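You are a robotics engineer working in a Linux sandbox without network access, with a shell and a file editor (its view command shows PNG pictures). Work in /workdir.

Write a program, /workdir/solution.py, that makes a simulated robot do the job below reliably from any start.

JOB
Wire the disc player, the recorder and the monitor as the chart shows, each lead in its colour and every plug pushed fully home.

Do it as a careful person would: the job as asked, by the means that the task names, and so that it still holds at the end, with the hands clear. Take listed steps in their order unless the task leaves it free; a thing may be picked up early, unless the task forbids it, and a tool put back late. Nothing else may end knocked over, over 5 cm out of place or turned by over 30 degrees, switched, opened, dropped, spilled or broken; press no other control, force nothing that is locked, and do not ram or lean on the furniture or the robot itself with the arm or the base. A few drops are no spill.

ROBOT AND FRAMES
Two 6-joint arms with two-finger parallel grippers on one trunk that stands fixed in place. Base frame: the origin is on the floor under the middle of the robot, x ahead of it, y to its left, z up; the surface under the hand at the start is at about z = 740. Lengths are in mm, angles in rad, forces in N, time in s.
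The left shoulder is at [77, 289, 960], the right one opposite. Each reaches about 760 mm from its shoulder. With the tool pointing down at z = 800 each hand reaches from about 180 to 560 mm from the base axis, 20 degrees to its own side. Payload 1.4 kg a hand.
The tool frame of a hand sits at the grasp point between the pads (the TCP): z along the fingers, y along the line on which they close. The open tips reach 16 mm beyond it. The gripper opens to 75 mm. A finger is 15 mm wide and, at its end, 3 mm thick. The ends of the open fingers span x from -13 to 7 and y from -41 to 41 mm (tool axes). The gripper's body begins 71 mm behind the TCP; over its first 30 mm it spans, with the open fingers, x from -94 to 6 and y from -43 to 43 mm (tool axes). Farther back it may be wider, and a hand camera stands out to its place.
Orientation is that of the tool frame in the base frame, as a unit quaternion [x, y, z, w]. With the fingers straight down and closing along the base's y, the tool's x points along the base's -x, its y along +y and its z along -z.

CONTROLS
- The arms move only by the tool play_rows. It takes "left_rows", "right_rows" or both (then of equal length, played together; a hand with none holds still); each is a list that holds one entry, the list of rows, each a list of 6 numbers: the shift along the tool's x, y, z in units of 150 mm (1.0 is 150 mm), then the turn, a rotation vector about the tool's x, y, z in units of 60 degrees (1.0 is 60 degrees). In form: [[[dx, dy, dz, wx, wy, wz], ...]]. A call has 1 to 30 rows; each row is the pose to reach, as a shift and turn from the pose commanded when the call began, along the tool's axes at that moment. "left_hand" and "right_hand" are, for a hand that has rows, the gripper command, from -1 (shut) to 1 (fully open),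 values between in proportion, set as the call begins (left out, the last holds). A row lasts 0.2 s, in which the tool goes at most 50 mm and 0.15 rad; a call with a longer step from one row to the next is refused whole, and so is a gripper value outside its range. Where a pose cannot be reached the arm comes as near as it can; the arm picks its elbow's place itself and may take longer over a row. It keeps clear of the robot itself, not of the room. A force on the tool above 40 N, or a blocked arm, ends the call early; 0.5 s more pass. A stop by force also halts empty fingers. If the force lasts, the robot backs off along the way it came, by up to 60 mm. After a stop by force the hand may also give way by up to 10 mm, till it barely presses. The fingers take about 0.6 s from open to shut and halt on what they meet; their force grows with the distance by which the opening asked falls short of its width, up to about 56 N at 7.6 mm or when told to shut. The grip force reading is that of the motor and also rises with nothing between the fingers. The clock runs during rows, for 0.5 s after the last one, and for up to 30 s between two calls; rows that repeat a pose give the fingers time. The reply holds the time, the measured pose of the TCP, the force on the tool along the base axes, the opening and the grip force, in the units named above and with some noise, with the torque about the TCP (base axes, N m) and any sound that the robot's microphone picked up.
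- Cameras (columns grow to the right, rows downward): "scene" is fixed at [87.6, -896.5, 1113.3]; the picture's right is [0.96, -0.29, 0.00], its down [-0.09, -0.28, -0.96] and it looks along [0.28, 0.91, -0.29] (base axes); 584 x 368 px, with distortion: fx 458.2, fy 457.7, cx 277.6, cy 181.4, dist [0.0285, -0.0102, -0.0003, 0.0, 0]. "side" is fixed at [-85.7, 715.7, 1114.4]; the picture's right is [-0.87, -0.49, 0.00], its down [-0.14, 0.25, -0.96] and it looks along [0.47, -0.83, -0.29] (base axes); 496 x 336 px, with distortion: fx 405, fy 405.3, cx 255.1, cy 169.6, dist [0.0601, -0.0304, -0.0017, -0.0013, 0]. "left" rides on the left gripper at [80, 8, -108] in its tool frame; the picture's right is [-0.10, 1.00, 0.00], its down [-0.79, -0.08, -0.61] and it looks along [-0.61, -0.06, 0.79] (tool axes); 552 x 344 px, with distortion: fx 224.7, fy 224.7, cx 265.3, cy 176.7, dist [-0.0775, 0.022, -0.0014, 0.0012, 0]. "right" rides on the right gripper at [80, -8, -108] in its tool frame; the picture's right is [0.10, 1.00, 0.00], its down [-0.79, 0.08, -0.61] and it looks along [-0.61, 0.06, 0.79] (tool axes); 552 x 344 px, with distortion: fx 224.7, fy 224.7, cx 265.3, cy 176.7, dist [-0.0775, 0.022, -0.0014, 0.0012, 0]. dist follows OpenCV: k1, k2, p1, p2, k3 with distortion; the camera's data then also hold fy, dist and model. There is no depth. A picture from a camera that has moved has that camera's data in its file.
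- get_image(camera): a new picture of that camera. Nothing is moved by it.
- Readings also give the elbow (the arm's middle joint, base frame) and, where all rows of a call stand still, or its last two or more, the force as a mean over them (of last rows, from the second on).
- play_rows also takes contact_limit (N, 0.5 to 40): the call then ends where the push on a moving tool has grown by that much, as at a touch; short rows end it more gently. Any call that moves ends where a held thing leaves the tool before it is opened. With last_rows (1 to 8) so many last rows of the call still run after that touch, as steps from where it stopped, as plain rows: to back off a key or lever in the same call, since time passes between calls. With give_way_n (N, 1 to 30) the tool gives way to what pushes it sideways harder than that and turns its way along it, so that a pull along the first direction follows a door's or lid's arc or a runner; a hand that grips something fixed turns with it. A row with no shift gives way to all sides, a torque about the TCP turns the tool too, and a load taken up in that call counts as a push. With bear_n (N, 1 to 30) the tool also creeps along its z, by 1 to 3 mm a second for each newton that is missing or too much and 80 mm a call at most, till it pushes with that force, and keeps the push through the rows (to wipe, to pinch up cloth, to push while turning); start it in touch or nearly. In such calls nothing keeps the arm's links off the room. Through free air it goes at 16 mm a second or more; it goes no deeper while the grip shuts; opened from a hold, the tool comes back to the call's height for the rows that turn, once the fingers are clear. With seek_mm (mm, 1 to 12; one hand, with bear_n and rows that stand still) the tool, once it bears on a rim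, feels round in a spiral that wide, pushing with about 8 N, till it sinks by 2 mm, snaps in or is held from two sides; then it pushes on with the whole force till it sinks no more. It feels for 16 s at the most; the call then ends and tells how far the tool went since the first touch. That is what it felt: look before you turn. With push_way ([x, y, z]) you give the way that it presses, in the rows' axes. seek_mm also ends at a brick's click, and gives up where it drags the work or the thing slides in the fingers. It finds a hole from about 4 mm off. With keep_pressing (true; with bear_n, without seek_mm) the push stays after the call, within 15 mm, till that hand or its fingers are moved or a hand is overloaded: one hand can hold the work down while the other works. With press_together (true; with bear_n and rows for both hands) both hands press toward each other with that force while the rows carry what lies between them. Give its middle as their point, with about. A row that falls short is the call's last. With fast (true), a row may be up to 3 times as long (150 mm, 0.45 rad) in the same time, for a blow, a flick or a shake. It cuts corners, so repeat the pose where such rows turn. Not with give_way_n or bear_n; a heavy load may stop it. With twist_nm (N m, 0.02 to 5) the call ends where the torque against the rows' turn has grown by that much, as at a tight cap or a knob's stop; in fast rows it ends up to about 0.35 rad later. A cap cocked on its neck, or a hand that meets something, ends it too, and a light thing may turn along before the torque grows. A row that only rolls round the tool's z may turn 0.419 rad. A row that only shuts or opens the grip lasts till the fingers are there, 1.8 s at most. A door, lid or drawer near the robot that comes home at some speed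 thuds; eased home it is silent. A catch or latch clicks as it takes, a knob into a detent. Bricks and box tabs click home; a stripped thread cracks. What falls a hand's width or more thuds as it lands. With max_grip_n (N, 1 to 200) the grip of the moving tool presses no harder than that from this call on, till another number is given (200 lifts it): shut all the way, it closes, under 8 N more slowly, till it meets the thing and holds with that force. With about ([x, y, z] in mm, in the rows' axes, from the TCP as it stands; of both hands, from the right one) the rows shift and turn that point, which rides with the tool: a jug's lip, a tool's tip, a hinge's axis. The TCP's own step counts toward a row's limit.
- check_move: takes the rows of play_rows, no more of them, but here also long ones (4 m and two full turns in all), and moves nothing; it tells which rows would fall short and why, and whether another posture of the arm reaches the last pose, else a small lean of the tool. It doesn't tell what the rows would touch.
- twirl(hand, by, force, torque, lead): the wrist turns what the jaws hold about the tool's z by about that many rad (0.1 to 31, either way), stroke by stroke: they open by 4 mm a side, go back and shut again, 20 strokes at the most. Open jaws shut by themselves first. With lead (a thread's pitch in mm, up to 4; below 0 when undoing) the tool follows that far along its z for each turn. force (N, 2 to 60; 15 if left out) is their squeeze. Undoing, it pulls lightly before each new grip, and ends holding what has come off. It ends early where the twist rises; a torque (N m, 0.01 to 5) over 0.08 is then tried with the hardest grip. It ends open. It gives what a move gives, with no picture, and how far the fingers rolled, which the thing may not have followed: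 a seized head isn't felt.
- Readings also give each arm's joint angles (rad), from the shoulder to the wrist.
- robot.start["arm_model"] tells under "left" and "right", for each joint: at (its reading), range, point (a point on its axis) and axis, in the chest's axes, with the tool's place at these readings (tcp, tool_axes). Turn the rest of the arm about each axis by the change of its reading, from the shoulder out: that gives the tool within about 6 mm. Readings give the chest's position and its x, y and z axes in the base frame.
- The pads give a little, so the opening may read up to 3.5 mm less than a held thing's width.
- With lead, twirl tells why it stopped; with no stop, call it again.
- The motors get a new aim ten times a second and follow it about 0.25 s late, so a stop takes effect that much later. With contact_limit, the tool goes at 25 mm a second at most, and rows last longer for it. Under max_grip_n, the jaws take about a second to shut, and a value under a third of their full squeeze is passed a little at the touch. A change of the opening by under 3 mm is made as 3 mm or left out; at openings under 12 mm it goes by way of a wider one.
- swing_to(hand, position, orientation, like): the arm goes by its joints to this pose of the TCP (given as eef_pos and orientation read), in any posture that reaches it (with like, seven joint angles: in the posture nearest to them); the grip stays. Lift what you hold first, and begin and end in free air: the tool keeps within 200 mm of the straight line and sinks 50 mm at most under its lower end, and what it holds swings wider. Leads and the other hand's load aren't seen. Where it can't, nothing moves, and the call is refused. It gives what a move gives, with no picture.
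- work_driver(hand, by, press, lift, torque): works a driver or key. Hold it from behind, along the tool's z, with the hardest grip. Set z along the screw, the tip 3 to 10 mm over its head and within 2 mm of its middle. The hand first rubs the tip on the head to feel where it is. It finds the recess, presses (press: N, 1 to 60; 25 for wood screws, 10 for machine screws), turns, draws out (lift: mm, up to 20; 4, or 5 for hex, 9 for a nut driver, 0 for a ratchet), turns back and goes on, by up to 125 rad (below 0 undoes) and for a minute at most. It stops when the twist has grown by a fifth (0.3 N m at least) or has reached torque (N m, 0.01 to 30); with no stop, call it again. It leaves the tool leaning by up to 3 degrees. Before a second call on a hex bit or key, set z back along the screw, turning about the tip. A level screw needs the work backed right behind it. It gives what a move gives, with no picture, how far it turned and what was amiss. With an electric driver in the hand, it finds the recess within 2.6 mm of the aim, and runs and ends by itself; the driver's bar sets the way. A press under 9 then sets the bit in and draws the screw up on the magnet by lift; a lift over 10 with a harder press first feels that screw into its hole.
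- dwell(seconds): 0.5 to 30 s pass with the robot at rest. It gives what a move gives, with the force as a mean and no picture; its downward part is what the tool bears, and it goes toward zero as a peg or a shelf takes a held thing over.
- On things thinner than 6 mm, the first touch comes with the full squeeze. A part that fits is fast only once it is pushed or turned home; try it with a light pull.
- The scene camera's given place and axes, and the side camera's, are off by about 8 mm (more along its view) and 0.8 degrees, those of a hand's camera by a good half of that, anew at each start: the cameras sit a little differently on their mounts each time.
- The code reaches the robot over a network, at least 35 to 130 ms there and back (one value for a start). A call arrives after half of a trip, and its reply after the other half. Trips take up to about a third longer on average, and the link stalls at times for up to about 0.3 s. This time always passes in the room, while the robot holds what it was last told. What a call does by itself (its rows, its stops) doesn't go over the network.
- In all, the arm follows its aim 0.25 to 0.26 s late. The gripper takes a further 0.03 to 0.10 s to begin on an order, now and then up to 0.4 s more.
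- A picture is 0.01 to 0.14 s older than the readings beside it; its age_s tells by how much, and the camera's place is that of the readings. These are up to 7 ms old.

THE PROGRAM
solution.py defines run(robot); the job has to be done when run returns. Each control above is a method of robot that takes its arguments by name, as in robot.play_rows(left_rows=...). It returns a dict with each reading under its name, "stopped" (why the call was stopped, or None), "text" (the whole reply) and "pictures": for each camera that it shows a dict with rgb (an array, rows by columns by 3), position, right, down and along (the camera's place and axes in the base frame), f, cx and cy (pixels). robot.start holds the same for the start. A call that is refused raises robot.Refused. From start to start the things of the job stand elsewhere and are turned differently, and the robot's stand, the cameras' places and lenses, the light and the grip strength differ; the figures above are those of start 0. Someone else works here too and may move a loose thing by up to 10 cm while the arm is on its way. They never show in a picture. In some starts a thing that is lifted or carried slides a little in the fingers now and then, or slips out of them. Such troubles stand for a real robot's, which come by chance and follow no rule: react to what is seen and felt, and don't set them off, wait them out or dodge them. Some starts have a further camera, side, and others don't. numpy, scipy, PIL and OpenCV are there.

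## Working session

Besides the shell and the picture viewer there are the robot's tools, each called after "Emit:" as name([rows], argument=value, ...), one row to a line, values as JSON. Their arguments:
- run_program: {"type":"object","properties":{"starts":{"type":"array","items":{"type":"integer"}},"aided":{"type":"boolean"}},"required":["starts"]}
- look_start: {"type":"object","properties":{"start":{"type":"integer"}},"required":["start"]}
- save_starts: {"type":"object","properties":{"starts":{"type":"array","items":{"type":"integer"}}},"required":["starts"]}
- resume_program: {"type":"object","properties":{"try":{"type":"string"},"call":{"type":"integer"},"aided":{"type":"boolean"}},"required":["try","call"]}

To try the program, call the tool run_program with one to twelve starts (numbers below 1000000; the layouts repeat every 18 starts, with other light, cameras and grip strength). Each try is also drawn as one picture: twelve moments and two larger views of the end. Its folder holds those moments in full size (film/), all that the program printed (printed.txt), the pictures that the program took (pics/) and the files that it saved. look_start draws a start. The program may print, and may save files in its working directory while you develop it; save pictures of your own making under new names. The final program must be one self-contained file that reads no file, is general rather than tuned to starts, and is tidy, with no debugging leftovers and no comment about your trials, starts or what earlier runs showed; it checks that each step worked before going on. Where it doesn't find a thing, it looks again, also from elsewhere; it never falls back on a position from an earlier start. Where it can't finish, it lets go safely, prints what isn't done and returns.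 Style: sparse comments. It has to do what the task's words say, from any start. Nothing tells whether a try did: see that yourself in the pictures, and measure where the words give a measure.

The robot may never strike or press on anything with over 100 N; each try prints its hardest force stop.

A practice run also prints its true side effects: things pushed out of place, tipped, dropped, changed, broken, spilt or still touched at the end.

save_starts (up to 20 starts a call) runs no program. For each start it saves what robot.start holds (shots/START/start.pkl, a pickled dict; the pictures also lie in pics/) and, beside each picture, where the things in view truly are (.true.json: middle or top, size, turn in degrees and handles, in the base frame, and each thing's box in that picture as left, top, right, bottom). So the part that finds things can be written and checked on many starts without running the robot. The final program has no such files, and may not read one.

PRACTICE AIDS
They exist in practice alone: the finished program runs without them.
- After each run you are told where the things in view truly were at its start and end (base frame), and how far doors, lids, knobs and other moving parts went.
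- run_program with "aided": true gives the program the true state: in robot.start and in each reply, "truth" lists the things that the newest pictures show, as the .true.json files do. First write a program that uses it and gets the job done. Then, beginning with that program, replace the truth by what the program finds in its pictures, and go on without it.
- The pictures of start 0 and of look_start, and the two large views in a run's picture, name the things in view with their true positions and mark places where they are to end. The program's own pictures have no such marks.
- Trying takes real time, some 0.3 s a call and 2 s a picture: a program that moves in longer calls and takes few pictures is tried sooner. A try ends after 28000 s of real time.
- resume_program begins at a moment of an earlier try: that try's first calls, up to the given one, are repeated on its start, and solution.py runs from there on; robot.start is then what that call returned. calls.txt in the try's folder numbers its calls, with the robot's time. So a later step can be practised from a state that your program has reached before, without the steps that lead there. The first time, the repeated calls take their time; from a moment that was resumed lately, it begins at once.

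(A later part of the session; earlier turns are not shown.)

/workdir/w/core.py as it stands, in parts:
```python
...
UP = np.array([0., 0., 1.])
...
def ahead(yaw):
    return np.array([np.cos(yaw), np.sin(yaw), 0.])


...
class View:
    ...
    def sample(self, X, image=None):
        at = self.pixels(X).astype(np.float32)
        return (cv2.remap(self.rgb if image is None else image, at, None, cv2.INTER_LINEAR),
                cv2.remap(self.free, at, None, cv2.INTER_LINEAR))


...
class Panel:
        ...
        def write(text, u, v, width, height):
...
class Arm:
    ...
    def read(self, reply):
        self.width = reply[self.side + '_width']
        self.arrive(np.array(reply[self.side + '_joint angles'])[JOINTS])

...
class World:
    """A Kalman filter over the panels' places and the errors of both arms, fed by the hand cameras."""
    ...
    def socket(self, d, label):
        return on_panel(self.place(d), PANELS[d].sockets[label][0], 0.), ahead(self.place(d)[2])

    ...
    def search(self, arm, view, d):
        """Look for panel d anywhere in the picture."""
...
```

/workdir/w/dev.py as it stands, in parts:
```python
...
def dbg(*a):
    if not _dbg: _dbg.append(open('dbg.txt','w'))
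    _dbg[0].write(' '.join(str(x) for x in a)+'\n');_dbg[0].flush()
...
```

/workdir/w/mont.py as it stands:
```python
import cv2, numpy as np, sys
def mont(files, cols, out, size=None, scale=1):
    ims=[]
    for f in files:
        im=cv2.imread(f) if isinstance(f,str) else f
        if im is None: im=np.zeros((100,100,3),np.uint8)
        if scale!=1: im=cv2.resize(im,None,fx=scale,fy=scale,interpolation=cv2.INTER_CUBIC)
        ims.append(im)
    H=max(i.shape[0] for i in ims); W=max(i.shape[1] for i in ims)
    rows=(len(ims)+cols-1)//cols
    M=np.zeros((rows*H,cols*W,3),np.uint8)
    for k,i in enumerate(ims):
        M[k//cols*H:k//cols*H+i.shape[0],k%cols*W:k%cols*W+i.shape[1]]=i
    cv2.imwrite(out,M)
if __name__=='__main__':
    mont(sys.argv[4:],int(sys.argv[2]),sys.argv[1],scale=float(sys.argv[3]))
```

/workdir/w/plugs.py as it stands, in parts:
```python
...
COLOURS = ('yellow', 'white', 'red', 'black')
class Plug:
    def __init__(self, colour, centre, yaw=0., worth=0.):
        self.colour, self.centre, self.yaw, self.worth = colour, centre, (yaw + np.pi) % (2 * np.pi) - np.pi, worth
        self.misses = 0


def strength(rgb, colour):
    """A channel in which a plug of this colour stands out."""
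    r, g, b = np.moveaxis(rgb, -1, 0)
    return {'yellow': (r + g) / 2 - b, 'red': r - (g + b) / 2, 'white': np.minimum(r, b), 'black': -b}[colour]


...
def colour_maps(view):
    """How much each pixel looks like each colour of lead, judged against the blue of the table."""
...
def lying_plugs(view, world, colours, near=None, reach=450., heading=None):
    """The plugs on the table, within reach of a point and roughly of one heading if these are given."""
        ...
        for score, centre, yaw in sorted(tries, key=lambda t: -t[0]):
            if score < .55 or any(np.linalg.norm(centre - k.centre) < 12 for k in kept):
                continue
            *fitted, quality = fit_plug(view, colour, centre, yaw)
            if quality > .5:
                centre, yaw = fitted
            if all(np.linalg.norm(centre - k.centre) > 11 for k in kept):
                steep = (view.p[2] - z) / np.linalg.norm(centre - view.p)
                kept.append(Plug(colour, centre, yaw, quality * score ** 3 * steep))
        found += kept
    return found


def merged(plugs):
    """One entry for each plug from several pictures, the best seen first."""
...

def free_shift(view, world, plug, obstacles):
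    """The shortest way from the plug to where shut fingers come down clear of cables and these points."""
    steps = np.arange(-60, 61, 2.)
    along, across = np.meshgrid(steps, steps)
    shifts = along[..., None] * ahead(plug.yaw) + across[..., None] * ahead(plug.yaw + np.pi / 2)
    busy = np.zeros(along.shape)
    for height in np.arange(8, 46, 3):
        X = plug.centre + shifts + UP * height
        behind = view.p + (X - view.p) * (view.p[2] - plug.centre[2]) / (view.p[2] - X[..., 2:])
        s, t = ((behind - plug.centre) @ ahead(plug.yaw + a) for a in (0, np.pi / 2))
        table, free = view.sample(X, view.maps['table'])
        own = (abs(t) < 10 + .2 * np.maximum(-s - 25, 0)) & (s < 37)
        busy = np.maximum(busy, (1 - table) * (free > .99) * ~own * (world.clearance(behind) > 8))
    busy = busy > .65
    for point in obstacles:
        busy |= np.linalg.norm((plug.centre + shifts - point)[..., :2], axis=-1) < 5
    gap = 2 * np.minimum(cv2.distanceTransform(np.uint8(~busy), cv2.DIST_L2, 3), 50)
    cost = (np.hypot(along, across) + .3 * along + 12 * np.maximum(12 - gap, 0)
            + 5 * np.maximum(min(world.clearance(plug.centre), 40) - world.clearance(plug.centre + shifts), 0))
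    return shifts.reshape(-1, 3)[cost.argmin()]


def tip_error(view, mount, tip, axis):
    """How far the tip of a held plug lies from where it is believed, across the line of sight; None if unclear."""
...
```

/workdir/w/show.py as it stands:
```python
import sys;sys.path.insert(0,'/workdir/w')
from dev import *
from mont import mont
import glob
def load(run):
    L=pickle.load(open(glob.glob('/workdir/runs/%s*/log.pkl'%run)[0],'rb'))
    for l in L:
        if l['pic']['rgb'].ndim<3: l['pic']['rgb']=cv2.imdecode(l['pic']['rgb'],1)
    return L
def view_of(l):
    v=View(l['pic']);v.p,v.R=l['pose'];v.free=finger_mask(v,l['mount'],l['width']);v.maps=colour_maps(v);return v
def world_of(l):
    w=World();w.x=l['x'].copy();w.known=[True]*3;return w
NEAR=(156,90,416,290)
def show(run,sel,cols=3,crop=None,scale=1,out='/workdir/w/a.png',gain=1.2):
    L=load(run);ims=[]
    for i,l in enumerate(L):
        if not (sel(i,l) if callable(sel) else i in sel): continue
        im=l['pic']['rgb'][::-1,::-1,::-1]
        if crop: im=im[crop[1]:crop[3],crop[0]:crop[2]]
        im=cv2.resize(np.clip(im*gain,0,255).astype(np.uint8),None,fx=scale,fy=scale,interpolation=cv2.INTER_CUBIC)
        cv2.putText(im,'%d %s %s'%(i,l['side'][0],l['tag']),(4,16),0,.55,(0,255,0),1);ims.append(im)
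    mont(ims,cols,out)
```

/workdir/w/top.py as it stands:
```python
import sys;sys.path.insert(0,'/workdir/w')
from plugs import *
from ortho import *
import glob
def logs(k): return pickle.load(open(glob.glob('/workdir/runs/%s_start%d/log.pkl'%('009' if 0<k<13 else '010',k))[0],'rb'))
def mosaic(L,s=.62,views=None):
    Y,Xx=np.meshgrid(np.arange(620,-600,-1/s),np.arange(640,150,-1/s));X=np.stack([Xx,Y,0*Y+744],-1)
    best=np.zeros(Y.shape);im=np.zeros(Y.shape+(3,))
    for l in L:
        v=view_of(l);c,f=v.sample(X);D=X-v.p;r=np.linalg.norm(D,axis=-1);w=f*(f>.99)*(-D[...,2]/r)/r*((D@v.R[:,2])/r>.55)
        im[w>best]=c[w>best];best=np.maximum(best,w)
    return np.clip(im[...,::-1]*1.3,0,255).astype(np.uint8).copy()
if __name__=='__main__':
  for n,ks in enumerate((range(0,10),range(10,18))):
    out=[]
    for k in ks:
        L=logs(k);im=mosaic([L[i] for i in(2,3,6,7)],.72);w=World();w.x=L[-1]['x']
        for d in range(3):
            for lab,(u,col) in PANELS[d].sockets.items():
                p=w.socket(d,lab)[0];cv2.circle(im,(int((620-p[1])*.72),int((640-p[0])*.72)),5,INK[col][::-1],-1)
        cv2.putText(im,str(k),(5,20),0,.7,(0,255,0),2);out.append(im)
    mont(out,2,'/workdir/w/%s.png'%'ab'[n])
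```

View /workdir/w/a.png

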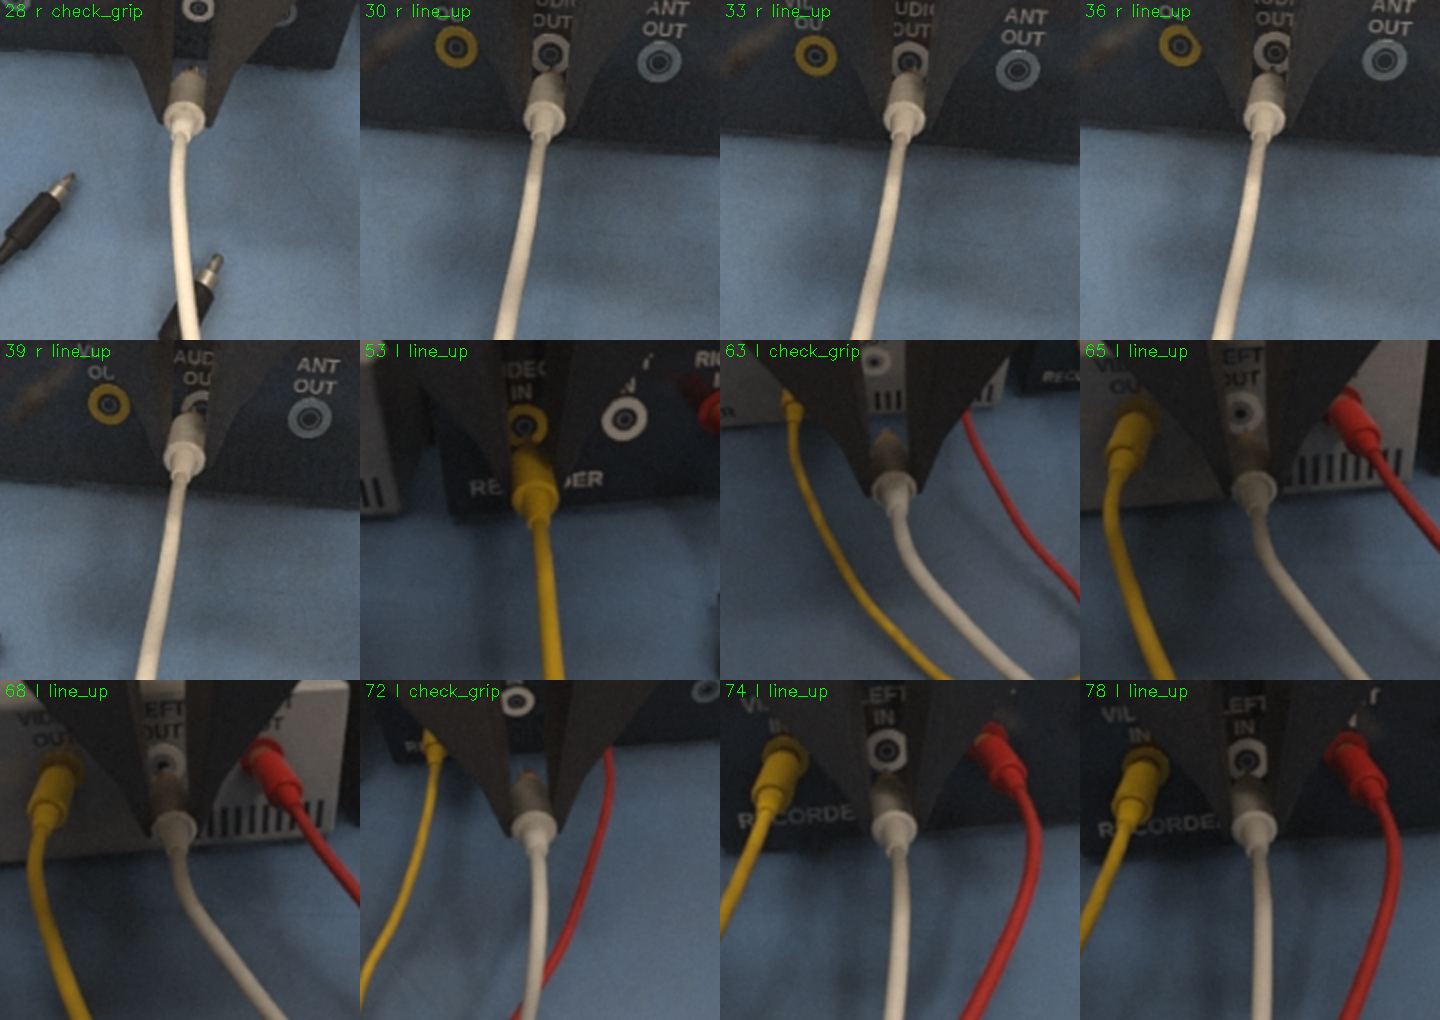

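```bash
cd /workdir/w; cat > t15.py <<'E'
from show import *
import re
rows=[]
for run in sys.argv[1:]:
  for d in sorted(glob.glob('/workdir/runs/%s*'%run)):
    name=d.split('/')[-1];L=load(name+'/../'+name);txt=open(d+'/dbg.txt').read()
    old=name<'024'
    for blk in re.split(r'\] next ',txt)[1:]:
        m=re.search(r'#(\d+)\] held \[(.*?)\]',blk);r=re.search(r"#(\d+)\] RESULT (\(.*?\)) (\w+)",blk);o=re.findall(r'#(\d+)\] offset',blk)
        if not(m and r and o): continue
        sock=eval(r[2]);c=np.array(m[2].split(),float);i0=int(m[1])+1;col=L[i0]['lead']
        s=(c-GRIP)@AXIS;l=L[i0+1];w=world_of(l);spot,way=w.socket(*sock);B=np.array([way,np.cross(UP,way),UP])
        tip=GRIP+AXIS*TIP[col];v=view_of(L[i0]);e=tip_error(v,L[i0]['mount'],tip,AXIS)
        p,R=l['tool']
        def near(l,X):
            T=[t for t in l['truth'] or [] if t['name']==col+' plug']
            return min(T,key=lambda t:np.linalg.norm(t['centre']-X)) if T else None
        end=L[min(int(r[1])+1,len(L)-1)];w2=world_of(end);t2=near(end,spot)
        if t2 is None or abs(t2['centre'][2]-785)>1 or np.linalg.norm(w2.socket(*sock)[0]-spot)>2.5: continue
        t=near(l,np.array(t2['centre'])-way*37)
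        home=TIP[col]-18.5
        true=B@(np.array(t['centre'])-t2['centre'])+[home,0,0]
        if abs(true[0]+25)>12: continue
        true[2]+=np.sin(np.radians(t['tilt']-90))*22
        err=true-B@(p+R@tip-spot)
        print(name[2:],col[0],l['side'][0],'s %5.1f'%s,'e %5.1f'%(e[0] if e else np.nan),'err',err,'tilt',t['tilt']-90,'yaw %.0f'%(t['yaw']-t2['yaw']),'w',l['width'])
        rows.append([s,e[0] if e else np.nan,*err,col=='black'])
A=np.array(rows);A=A[~np.isnan(A[:,1])&(A[:,5]==0)];np.set_printoptions(precision=2)
print('mean',A.mean(0),'sd',A.std(0));print(np.corrcoef(A[:,:5].T))
X=np.c_[A[:,:2],np.ones(len(A))]
for k in (2,3,4):
    b=np.linalg.lstsq(X,A[:,k],rcond=None)[0];print(k,b,(X@b-A[:,k]).std())
E
sed -i "s#glob.glob('/workdir/runs/%s\*/log.pkl'%run)\[0\]#sorted(glob.glob('/workdir/runs/%s*/log.pkl'%run),key=len)[0]#" show.py; python t15.py 012 013 024
```

```text
3_start1 r l s   3.5 e   0.0 err [ 1.4 -0.7  0.2] tilt 0 yaw 0 w 11.4
3_start1 r l s   2.0 e   0.0 err [ 1.   0.3 -0.3] tilt 0 yaw -1 w 11.8
3_start1 w l s   4.7 e   1.0 err [ 1.5 -0.1 -0.5] tilt 0 yaw -1 w 11.4
3_start1 y l s   2.7 e  -0.2 err [ 0.5 -0.1  0.1] tilt 0 yaw 0 w 11.4
3_start1 y l s   4.9 e   0.8 err [ 2.  -0.3  0.1] tilt 0 yaw -1 w 11.4
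3_start1 b r s   1.6 e   2.8 err [-0.1  0.5  0.8] tilt 0 yaw 1 w 11.4
3_start1 b r s   2.1 e   1.2 err [ 0.5  0.3 -0.2] tilt 0 yaw 0 w 11.4
3_start1 y r s   3.3 e   1.5 err [ 3.3  0.1 -0.1] tilt 0 yaw 0 w 11.4
3_start1 y r s   2.3 e  -1.2 err [-2.9 -0.  -1.4] tilt -2 yaw 0 w 11.4
3_start2 r l s   3.6 e   1.0 err [2.1 0.3 0.1] tilt 0 yaw -1 w 11.4
3_start2 b r s  -2.2 e  -1.8 err [-1.8  0.8 -4.8] tilt -1 yaw 0 w 11.4
3_start2 y r s  -3.3 e  -6.2 err [-7.3  0.2 -4.5] tilt 0 yaw 0 w 11.4
3_start3 r l s  -0.1 e  -1.0 err [-0.8 -2.2 -0.3] tilt -2 yaw -1 w 12.0
3_start3 r l s   1.9 e  -1.2 err [-0.7 -3.1 -1.2] tilt 0 yaw 0 w 11.7
3_start3 b r s   1.1 e   nan err [-0.3 -1.4  0.6] tilt 0 yaw -1 w 12.0
3_start4 r l s   0.6 e  -1.0 err [-1.  -0.4 -0.6] tilt 0 yaw -1 w 11.7
3_start4 y l s   2.3 e   0.8 err [ 1.5 -0.2  0.2] tilt 0 yaw 0 w 11.4
3_start4 b r s  -1.8 e   2.5 err [ 0.1 -0.1  0.9] tilt 2 yaw 0 w 11.7
3_start4 b r s   1.4 e   2.5 err [ 2.6  0.3 -0.2] tilt 1 yaw -1 w 11.7
3_start4 y r s   1.1 e   0.5 err [ 1.6 -0.2 -0.4] tilt 0 yaw 0 w 11.4
3_start4 y r s   1.1 e   nan err [-1.2  0.1  0.1] tilt 0 yaw 0 w 11.7
4_start10 y l s   0.7 e   nan err [ 2.1 -3.4 -0.1] tilt -2 yaw 1 w 11.6
4_start10 y l s  -0.2 e   0.5 err [ 0.8 -2.5  0. ] tilt -1 yaw 0 w 11.6
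4_start10 w l s   6.0 e   3.0 err [ 5.8 -3.5  0.5] tilt 1 yaw 1 w 11.2
4_start10 w l s   3.6 e   nan err [ 1.8 -2.9 -0.5] tilt 0 yaw -1 w 11.2
4_start10 b r s  -0.6 e   1.8 err [ 1.5 -3.1  0.5] tilt 0 yaw 0 w 11.2
4_start10 b r s   1.8 e  -1.2 err [-7.4 -4.2  0.4] tilt -1 yaw -2 w 11.2
4_start10 y r s   1.6 e   0.5 err [ 1.3 -3.9 -0.3] tilt 0 yaw 1 w 11.2
4_start10 y r s  -0.9 e  -0.2 err [-2.8 -3.5  1.1] tilt 0 yaw 0 w 11.2
4_start3 r l s   2.5 e   0.8 err [ 2.4 -1.5 -0. ] tilt -1 yaw 0 w 12.0
4_start3 r l s   0.2 e  -1.5 err [-0.7 -2.2 -1.1] tilt -1 yaw 0 w 11.7
4_start3 y l s  -2.1 e  -2.0 err [-15.2  -7.7  -0.7] tilt 0 yaw 0 w 12.0
4_start3 y l s   0.8 e  -0.2 err [ 0.4 -2.  -0.3] tilt 0 yaw 1 w 11.7
4_start3 w l s  -1.1 e   0.5 err [ 2.2 -2.6 -0.3] tilt 0 yaw 1 w 12.0
4_start3 w l s  -0.6 e   0.8 err [ 2.6 -2.5 -0.8] tilt 0 yaw 1 w 11.7
4_start3 b r s   0.0 e   nan err [ 1.1 -1.5  0.1] tilt 0 yaw -1 w 12.0
4_start3 b r s   1.0 e   2.0 err [ 1.4 -2.1  0. ] tilt 0 yaw 0 w 11.7
4_start3 y r s   5.5 e   2.8 err [ 4.9 -1.7  1. ] tilt 0 yaw 1 w 12.0
4_start3 y r s   1.0 e   nan err [ 0.5 -1.7  0.5] tilt 0 yaw 1 w 11.7
mean [ 1.64 -0.03  0.15 -1.59 -0.38  0.  ] sd [2.32 1.73 4.05 1.83 1.03 0.  ]
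[[ 1.    0.73  0.67  0.36  0.55]
 [ 0.73  1.    0.76  0.02  0.85]
 [ 0.67  0.76  1.    0.45  0.51]
 [ 0.36  0.02  0.45  1.   -0.13]
 [ 0.55  0.85  0.51 -0.13  1.  ]]
2 [ 0.43  1.36 -0.51] 2.540746107471378
3 [ 0.58 -0.55 -2.56] 1.577045164748704
4 [-0.07  0.58 -0.24] 0.5291495004239617
```

```bash
cd /workdir/w; python - <<'E'
s=open('plugs.py').read()
s=s.replace("""        self.misses = 0
""","""        self.view, self.misses, self.fouled = None, 0, False

    def points(self, along, left=0., up=0.):
        return (self.centre + np.multiply.outer(along, ahead(self.yaw))
                + np.multiply.outer(left, ahead(self.yaw + np.pi / 2)) + np.multiply.outer(up, UP))
""")
s=s.replace("""                kept.append(Plug(colour, centre, yaw, quality * score ** 3 * steep))
""","""                kept.append(Plug(colour, centre, yaw, quality * score ** 3 * steep))
                kept[-1].view = view
""")
s=s.replace('''def free_shift(''','''def fouling(plug, views):
    """The area, for each colour, of other cables that lie where the fingertips will grip."""
    along, left = (k.reshape(1, -1) for k in np.meshgrid(np.arange(-11., 12), np.r_[-16:-7, 8:17]))
    X = plug.points(along, left, np.array([[-4.5], [1], [6]]))
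    areas = {}
    for colour in COLOURS:
        seen = np.min([np.prod(view.sample(X, view.maps[colour]), 0) for view in views], 0)
        areas[colour] = ((seen > .5) & (abs(left) > 12 * (colour == plug.colour))).sum(1).max()
    return areas


def handles(plug):
    """Places to grip along the cable behind a lying plug, each with its distance from the plug."""
    view, found = plug.view, []
    spot, yaw = plug.points(-26.), plug.yaw
    bends = np.linspace(-.45, .45, 19)
    for behind in range(31, 170, 5):
        yaws = yaw + bends[:, None, None] + bends[::3, None] * np.arange(5) * .6
        arcs = spot - 5 * np.cumsum(np.stack([np.cos(yaws), np.sin(yaws), 0 * yaws], -1), -2)
        seen = view.sample(arcs.reshape(-1, 5, 3) - UP * 4, view.maps[plug.colour] * view.free)[0].reshape(yaws.shape)
        score = (seen @ [.3, .25, .2, .15, .1]).max(1) - .3 * bends ** 2
        if score.max() < .4:
            break
        yaw += bends[score.argmax()]
        spot = spot - 5 * ahead(yaw)
        if behind > 40:
            found.append((behind, Plug(plug.colour, spot, yaw)))
    return found


def free_shift(''')
open('plugs.py','w').write(s)
E
cat > t16.py <<'E'
from show import *
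import top
ims=[]
for k in (0,3,4,5,7,9,10,11,12,13,15,17):
    L=top.logs(k);found=[];w=World();w.x=L[-1]['x'];w.known=[True]*3
    for i in (2,3,6,7):
        v=top.view_of(L[i]);v.maps=colour_maps(v);found+=lying_plugs(v,w,COLOURS)
    found=[p for p in merged(found) if p.worth>.25]
    im=top.mosaic([L[i] for i in(2,3,6,7)],.72)
    px=lambda p:(int((620-p[1])*.72),int((640-p[0])*.72))
    for p in found:
        f=fouling(p,[p.view]);t=' '.join('%s%d'%(c[0],a) for c,a in f.items() if a>3)
        cv2.putText(im,t,px(p.centre+[35,15,0]),0,.5,(0,0,255),2)
        for b,h in handles(p): cv2.circle(im,px(h.centre),1,(0,255,0),-1)
    cv2.putText(im,str(k),(105,70),0,.7,(0,255,0),2);ims.append(im[50:330,100:800])
mont(ims,2,'a.png')
E
python t16.py
```

```text
(no output)
```

View /workdir/w/a.png

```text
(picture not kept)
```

```bash
cd /workdir/w; python - <<'E'
s=open('plugs.py').read()
old=s[s.index("def fouling("):s.index("def free_shift(")]
new='''def fouling(plug, views):
    """The area of other cables that all the near views show where the fingertips will grip."""
    along, left = (k.reshape(1, -1) for k in np.meshgrid(np.arange(-11., 12), np.r_[-16:-7, 8:17]))
    X = plug.points(along, left, np.array([[-4.5], [0], [4]]))
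    seen = [np.max([view.sample(X, view.maps[colour] * view.free)[0] * (abs(left) > 11 * (colour == plug.colour))
                    for colour in COLOURS], 0) for view in views]
    return (np.min(seen, 0) > .5).sum(1).max()


def trace(plug):
    """The cable behind a lying plug, as places to grip 5 mm apart."""
    if plug.view is None:
        return []
    ridge = cv2.morphologyEx(strength(plug.view.rgb, plug.colour), cv2.MORPH_TOPHAT, np.ones((11, 11))) * plug.view.free
    level = max(plug.view.sample(plug.points(np.arange(-32., -23)[None], np.arange(-3., 4)[:, None]), ridge)[0].max(0).mean(), 10)
    ridge = np.clip((ridge / level - .2) / .55, 0, 1)
    spot, yaw, found = plug.points(-26.), plug.yaw, []
    bends = np.linspace(-.45, .45, 19)
    for _ in range(30):
        yaws = yaw + bends[:, None, None] + bends[::3, None] * np.arange(5) * .6
        arcs = spot - 5 * np.cumsum(np.stack([np.cos(yaws), np.sin(yaws), 0 * yaws], -1), -2)
        seen = plug.view.sample(arcs.reshape(-1, 5, 3) - UP * 4, ridge)[0].reshape(yaws.shape)
        score = (seen @ [.3, .25, .2, .15, .1]).max(1) - .5 * bends ** 2
        if score.max() < .35:
            break
        yaw += bends[score.argmax()]
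        spot = spot - 5 * ahead(yaw)
        found.append(Plug(plug.colour, spot, yaw))
    return found


def crowding(plug, points):
    """From 0 to 1: how surely one of the points lies where the fingertips would grip."""
    along, left = (abs((points - plug.centre) @ ahead(plug.yaw + a)) for a in (0, np.pi / 2))
    return np.clip((20 - np.maximum(along + 5, left).min(initial=99)) / 5, 0, 1)


'''
s=s.replace(old,new).replace("'black': -b}[colour]","'black': -np.maximum(r, b)}[colour]");open('plugs.py','w').write(s)
E
cat > t16.py <<'E'
from show import *
import top
ims=[]
for k in (0,4,7,9,10,11,12,15):
    L=top.logs(k);found=[];w=World();w.x=L[-1]['x'];w.known=[True]*3
    for i in (2,3,6,7):
        v=top.view_of(L[i]);v.maps=colour_maps(v);found+=lying_plugs(v,w,COLOURS)
    found=[p for p in merged(found) if p.worth>.25]
    im=top.mosaic([L[i] for i in(2,3,6,7)],.72)
    px=lambda p:(int((620-p[1])*.72),int((640-p[0])*.72))
    T={p:trace(p) for p in found}
    for p in found:
        f=crowding(p,np.array([h.centre for o in found if o.colour!=p.colour for h in T[o]]))
        if f: cv2.putText(im,'%.1f'%f,px(p.centre+[35,15,0]),0,.5,(0,0,255),2)
        for h in T[p]: cv2.circle(im,px(h.centre),1,(0,255,0),-1)
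    cv2.putText(im,str(k),(105,70),0,.7,(0,255,0),2);ims.append(im[50:330,100:800])
mont(ims,2,'a.png')
for run in ('024_start3','024_start10'):
    L=load(run);out=[]
    for i,l in enumerate(L):
        if l['tag']=='locate' and L[i-1]['tag']=='locate':
            v=view_of(l);w=world_of(l);p,R=l['tool'];c=p+R@GRIP;c[2]=w.table+6.5
            s=lying_plugs(v,w,[l['lead']],c,25,np.arctan2(-R[0,1],R[1,1]))
            if s: pl=max(s,key=lambda p:p.worth);u=view_of(L[i-1]);out.append('%d%s:%d/%d/%d'%(i,l['lead'][0],fouling(pl,[u]),fouling(pl,[v]),fouling(pl,[u,v])))
    print(run,*out)
E
python t16.py
```

```text
024_start3 14r:0/105/0 20r:0/0/0 27w:0/10/0 44w:0/0/0 50y:15/62/15 56y:0/0/0 62w:3/86/0 71w:70/176/69 81b:0/3/0 87b:0/0/0 93y:0/0/0 99y:1/146/1
024_start10 14y:86/127/85 20y:0/121/0 30w:0/106/0 36w:3/33/3 42b:0/0/0 46b:0/0/0 52b:36/2/0 58y:67/31/21 64y:0/157/0 70w:0/0/0 76w:0/0/0
```

View /workdir/w/a.png

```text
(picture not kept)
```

```bash
cd /workdir/w; cat > t17.py <<'E'
from show import *
ims=[]
for run,sel in (('024_start3',(13,14,49,50,70,71,98,99)),('024_start10',(13,14,57,58))):
    L=load(run)
    for i in sel:
        v=view_of(L[i]);m=v.maps
        im=np.clip(v.rgb[...,::-1]*1.6,0,255).astype(np.uint8)
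        o=im.copy();o[m['black']>.5]=(255,0,255);o[m['white']>.5]=(0,255,0)
        c=(slice(170,280),slice(235,335)) if L[i-1]['tag']!='locate' else (slice(150,260),slice(235,335))
        im=np.hstack([im[::-1,::-1][c],o[::-1,::-1][c]]);im=cv2.resize(im,None,fx=1.7,fy=1.7);cv2.putText(im,str(i),(3,15),0,.5,(0,255,255));ims.append(im)
mont(ims,4,'a.png')
E
python t17.py
```

```text
(no output)
```

View /workdir/w/a.png

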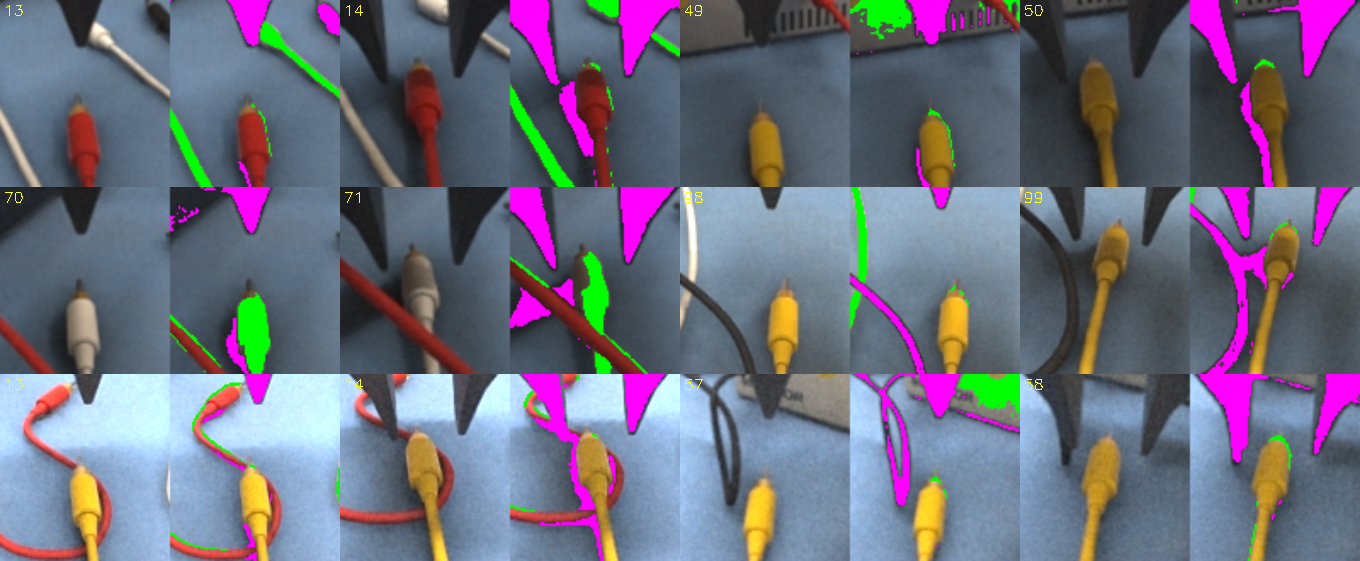

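```bash
cd /workdir/w; cat > t18.py <<'E'
from show import *
np.set_printoptions(precision=2)
def rel(v):
    log=np.log(cv2.GaussianBlur(v.rgb,(0,0),.9)+2);t=np.median(log[(v.maps['table']>.9)&(v.free>0)],0);return (log-t)[::-1,::-1]
for run,i,name,(x,y) in (('024_start3',70,'shadow',(63,155)),('024_start3',71,'shadow',(55,105)),('024_start3',14,'shadow',(62,110)),('024_start3',49,'shadow',(68,170)),('024_start3',50,'shadow',(57,105)),('024_start3',99,'shadow',(72,82)),('024_start10',14,'shadow',(68,95)),
   ('024_start3',98,'cable',(45,130)),('024_start3',99,'cable',(50,90)),('024_start10',57,'cable',(50,100)),('024_start10',58,'cable',(47,70))):
    L=load(run);v=view_of(L[i]);y0=170 if L[i-1]['tag']!='locate' else 150
    r=rel(v);X,Y=int(235+x/1.7),int(y0+y/1.7);p=r[Y-2:Y+3,X-2:X+3].reshape(-1,3);k=p[:,2].argmin();print(run,i,name,p[k],'r-b %.2f'%(p[k,0]-p[k,2]),v.rgb[::-1,::-1][Y,X])
E
python t18.py
```

```text
024_start3 70 shadow [-1.12 -1.22 -1.28] r-b 0.16 [16. 18. 20.]
024_start3 71 shadow [-1.29 -1.53 -1.7 ] r-b 0.41 [14. 14. 14.]
024_start3 14 shadow [-0.74 -1.29 -1.47] r-b 0.73 [18. 19. 19.]
024_start3 49 shadow [-0.54 -0.85 -1.28] r-b 0.74 [23. 22. 22.]
024_start3 50 shadow [-0.96 -1.22 -1.52] r-b 0.55 [17. 16. 16.]
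024_start3 99 shadow [-0.19 -0.61 -1.38] r-b 1.19 [42. 36. 24.]
024_start10 14 shadow [-0.06 -0.53 -1.5 ] r-b 1.44 [104.  85.  61.]
024_start3 98 cable [-0.77 -0.92 -1.09] r-b 0.33 [38. 38. 35.]
024_start3 99 cable [-0.88 -1.11 -1.27] r-b 0.39 [30. 29. 27.]
024_start10 57 cable [-1.01 -1.09 -1.18] r-b 0.17 [60. 69. 79.]
024_start10 58 cable [-1.23 -1.37 -1.51] r-b 0.27 [28. 31. 30.]
```

```bash
cd /workdir/w; cat > t19.py <<'E'
from show import *
np.set_printoptions(precision=1)
for run in sys.argv[1:]:
    M=pickle.load(open('/workdir/runs/%s/moves.pkl'%run,'rb'))
    for side in ('left','right'):
        A=[m for m in M if m['side']==side and m['tag']=='line_up' and m['kw'].get('step')==8]
        for m in A: print(run[4:],side[0],'lag-',m['lag'][0],'lag+',m['lag'][1],'dq',((m['target']-m['q0'])*1000).round().astype(int),'res',((m['q']-m['target'])*1000).round().astype(int),'err',m['err'])
E
python t19.py 024_start3
```

```text
start3 l lag- [-1.  -1.1 -1.6 -0.9 -0.6 -0.8] lag+ [0.7 0.9 0.8 1.1 0.9 1. ] dq [-23  46 -81  31   5 -20] res [ 4  1  2 -2 -2  1] err [-1.8 -1.7 -1.1]
start3 l lag- [-1.3 -1.2 -1.5 -1.1 -0.7 -0.9] lag+ [0.9 0.9 0.7 1.1 1.1 1. ] dq [ -9  39 -68  21   0  -6] res [ 5 -4 14 -6  0 -2] err [-3.5 -0.9 -1.6]
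start3 l lag- [-0.8 -1.2 -1.7 -0.8 -0.4 -1. ] lag+ [1.1 1.  0.6 1.1 0.9 1. ] dq [-20  43 -71  38   8  -9] res [ 1  1 -1  7 -3  4] err [-1.8 -0.6 -0.6]
start3 l lag- [-0.6 -1.1 -1.5 -0.9 -0.7 -1. ] lag+ [0.6 0.9 0.4 0.9 0.7 0.7] dq [  3  44 -76  30   6   3] res [1 1 4 0 2 6] err [-1.8 -0.  -1.6]
start3 l lag- [-1.1 -1.2 -1.3 -1.2 -0.7 -1. ] lag+ [0.5 0.9 0.9 0.9 0.8 0.6] dq [ -3  44 -71  24   7   2] res [ 1  5  0  6 -3  1] err [-2.5 -0.7 -2.4]
start3 l lag- [-1.  -1.2 -1.5 -1.4 -0.9 -1.1] lag+ [0.6 1.1 1.3 0.7 0.9 0.7] dq [ -4  49 -75  33   1  -4] res [ 2  3 -2  6  1  1] err [-1.2 -0.3 -1.2]
start3 l lag- [-0.7 -1.1 -1.2 -0.9 -0.3 -1. ] lag+ [0.7 0.9 0.7 0.6 0.7 1.2] dq [-20  46 -79  31   2 -20] res [ 1  0  1 12  1  1] err [-3.   1.2 -1.3]
start3 l lag- [-0.8 -1.2 -1.5 -0.4 -0.4 -0.8] lag+ [1.2 1.  0.9 1.  1.1 1.1] dq [-20  52 -79  44   5 -18] res [ 2 -1 12 -2 -1 -1] err [-3.6  1.2 -2.9]
start3 l lag- [-0.8 -1.2 -1.6 -0.4 -0.4 -0.7] lag+ [1.2 1.  0.9 0.9 1.1 1.1] dq [  1   3 -16   4   3   1] res [ 0  1  3  2 -2 -1] err [-1.5  0.7 -1.4]
start3 r lag- [-1.  -1.3 -1.5 -0.6 -0.5 -0.6] lag+ [1.  1.  0.7 0.7 0.8 0.7] dq [-33  44 -78  35  -2 -14] res [ 2 -1  6  0  1 -4] err [-2.1 -0.6 -1.2]
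start3 r lag- [-0.8 -1.3 -1.5 -0.9 -0.5 -0.6] lag+ [0.9 1.  0.7 0.8 0.8 0.7] dq [-25  38 -66  18  -3 -21] res [-1 -1  7 -1  1  1] err [-1.9 -1.3 -1.2]
start3 r lag- [-0.8 -1.3 -1.7 -0.7 -0.5 -0.6] lag+ [0.9 1.  1.  1.2 0.7 0.6] dq [-21  39 -63  22  -5 -20] res [ 3 -5  7 -6  4  2] err [-0.8  0.5  0.6]
start3 r lag- [-1.  -1.4 -1.6 -0.8 -0.2 -1.1] lag+ [0.4 1.  1.1 1.  0.5 0.4] dq [-14  44 -73  26   2 -22] res [ 8  2  1  0  2 10] err [-1.7  3.2 -0.9]
start3 r lag- [-0.8 -1.4 -1.4 -0.8 -0.2 -1. ] lag+ [0.4 1.  1.1 0.8 0.5 0.4] dq [ -9  -1  -1   1  -3 -11] res [-2  0 -5  4  1 -3] err [ 1.2 -0.8  1.1]
start3 r lag- [-1.2 -1.3 -1.  -0.7 -0.5 -1. ] lag+ [0.5 0.9 0.7 0.4 0.7 0.6] dq [  8  43 -73  22  -6   6] res [ 1  1 -2  3 -1  0] err [ 0.1  0.7 -0.1]
start3 r lag- [-0.4 -1.3 -1.7 -0.7 -0.5 -0.9] lag+ [0.9 1.  0.9 1.2 1.1 0.9] dq [ -3  45 -76  36  -8  -6] res [ 1 -2  2 -2  2 -4] err [-0.3 -0.1  0.1]
start3 r lag- [-0.5 -1.4 -1.3 -1.  -0.4 -0.8] lag+ [-0.1  1.1  0.7  0.8  0.7  0.7] dq [-12  42 -64  22   1 -15] res [ 4  1  1  5 -1 -4] err [-1.9  1.1 -1.1]
start3 r lag- [-0.8 -1.4 -1.1 -1.2 -0.2 -0.9] lag+ [0.9 0.8 0.4 0.5 0.8 1. ] dq [-35  37 -61   5   6 -26] res [ 0 -2 11 -2 -4 -5] err [-3.  -1.4 -1.9]
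start3 r lag- [-0.4 -1.2 -1.5 -0.7 -0.5 -0.7] lag+ [0.6 1.  0.6 0.8 1.  0.6] dq [  0  49 -76  29  -4   4] res [-1  1  3 -1  3 -2] err [-1.4 -0.6 -1.1]
```

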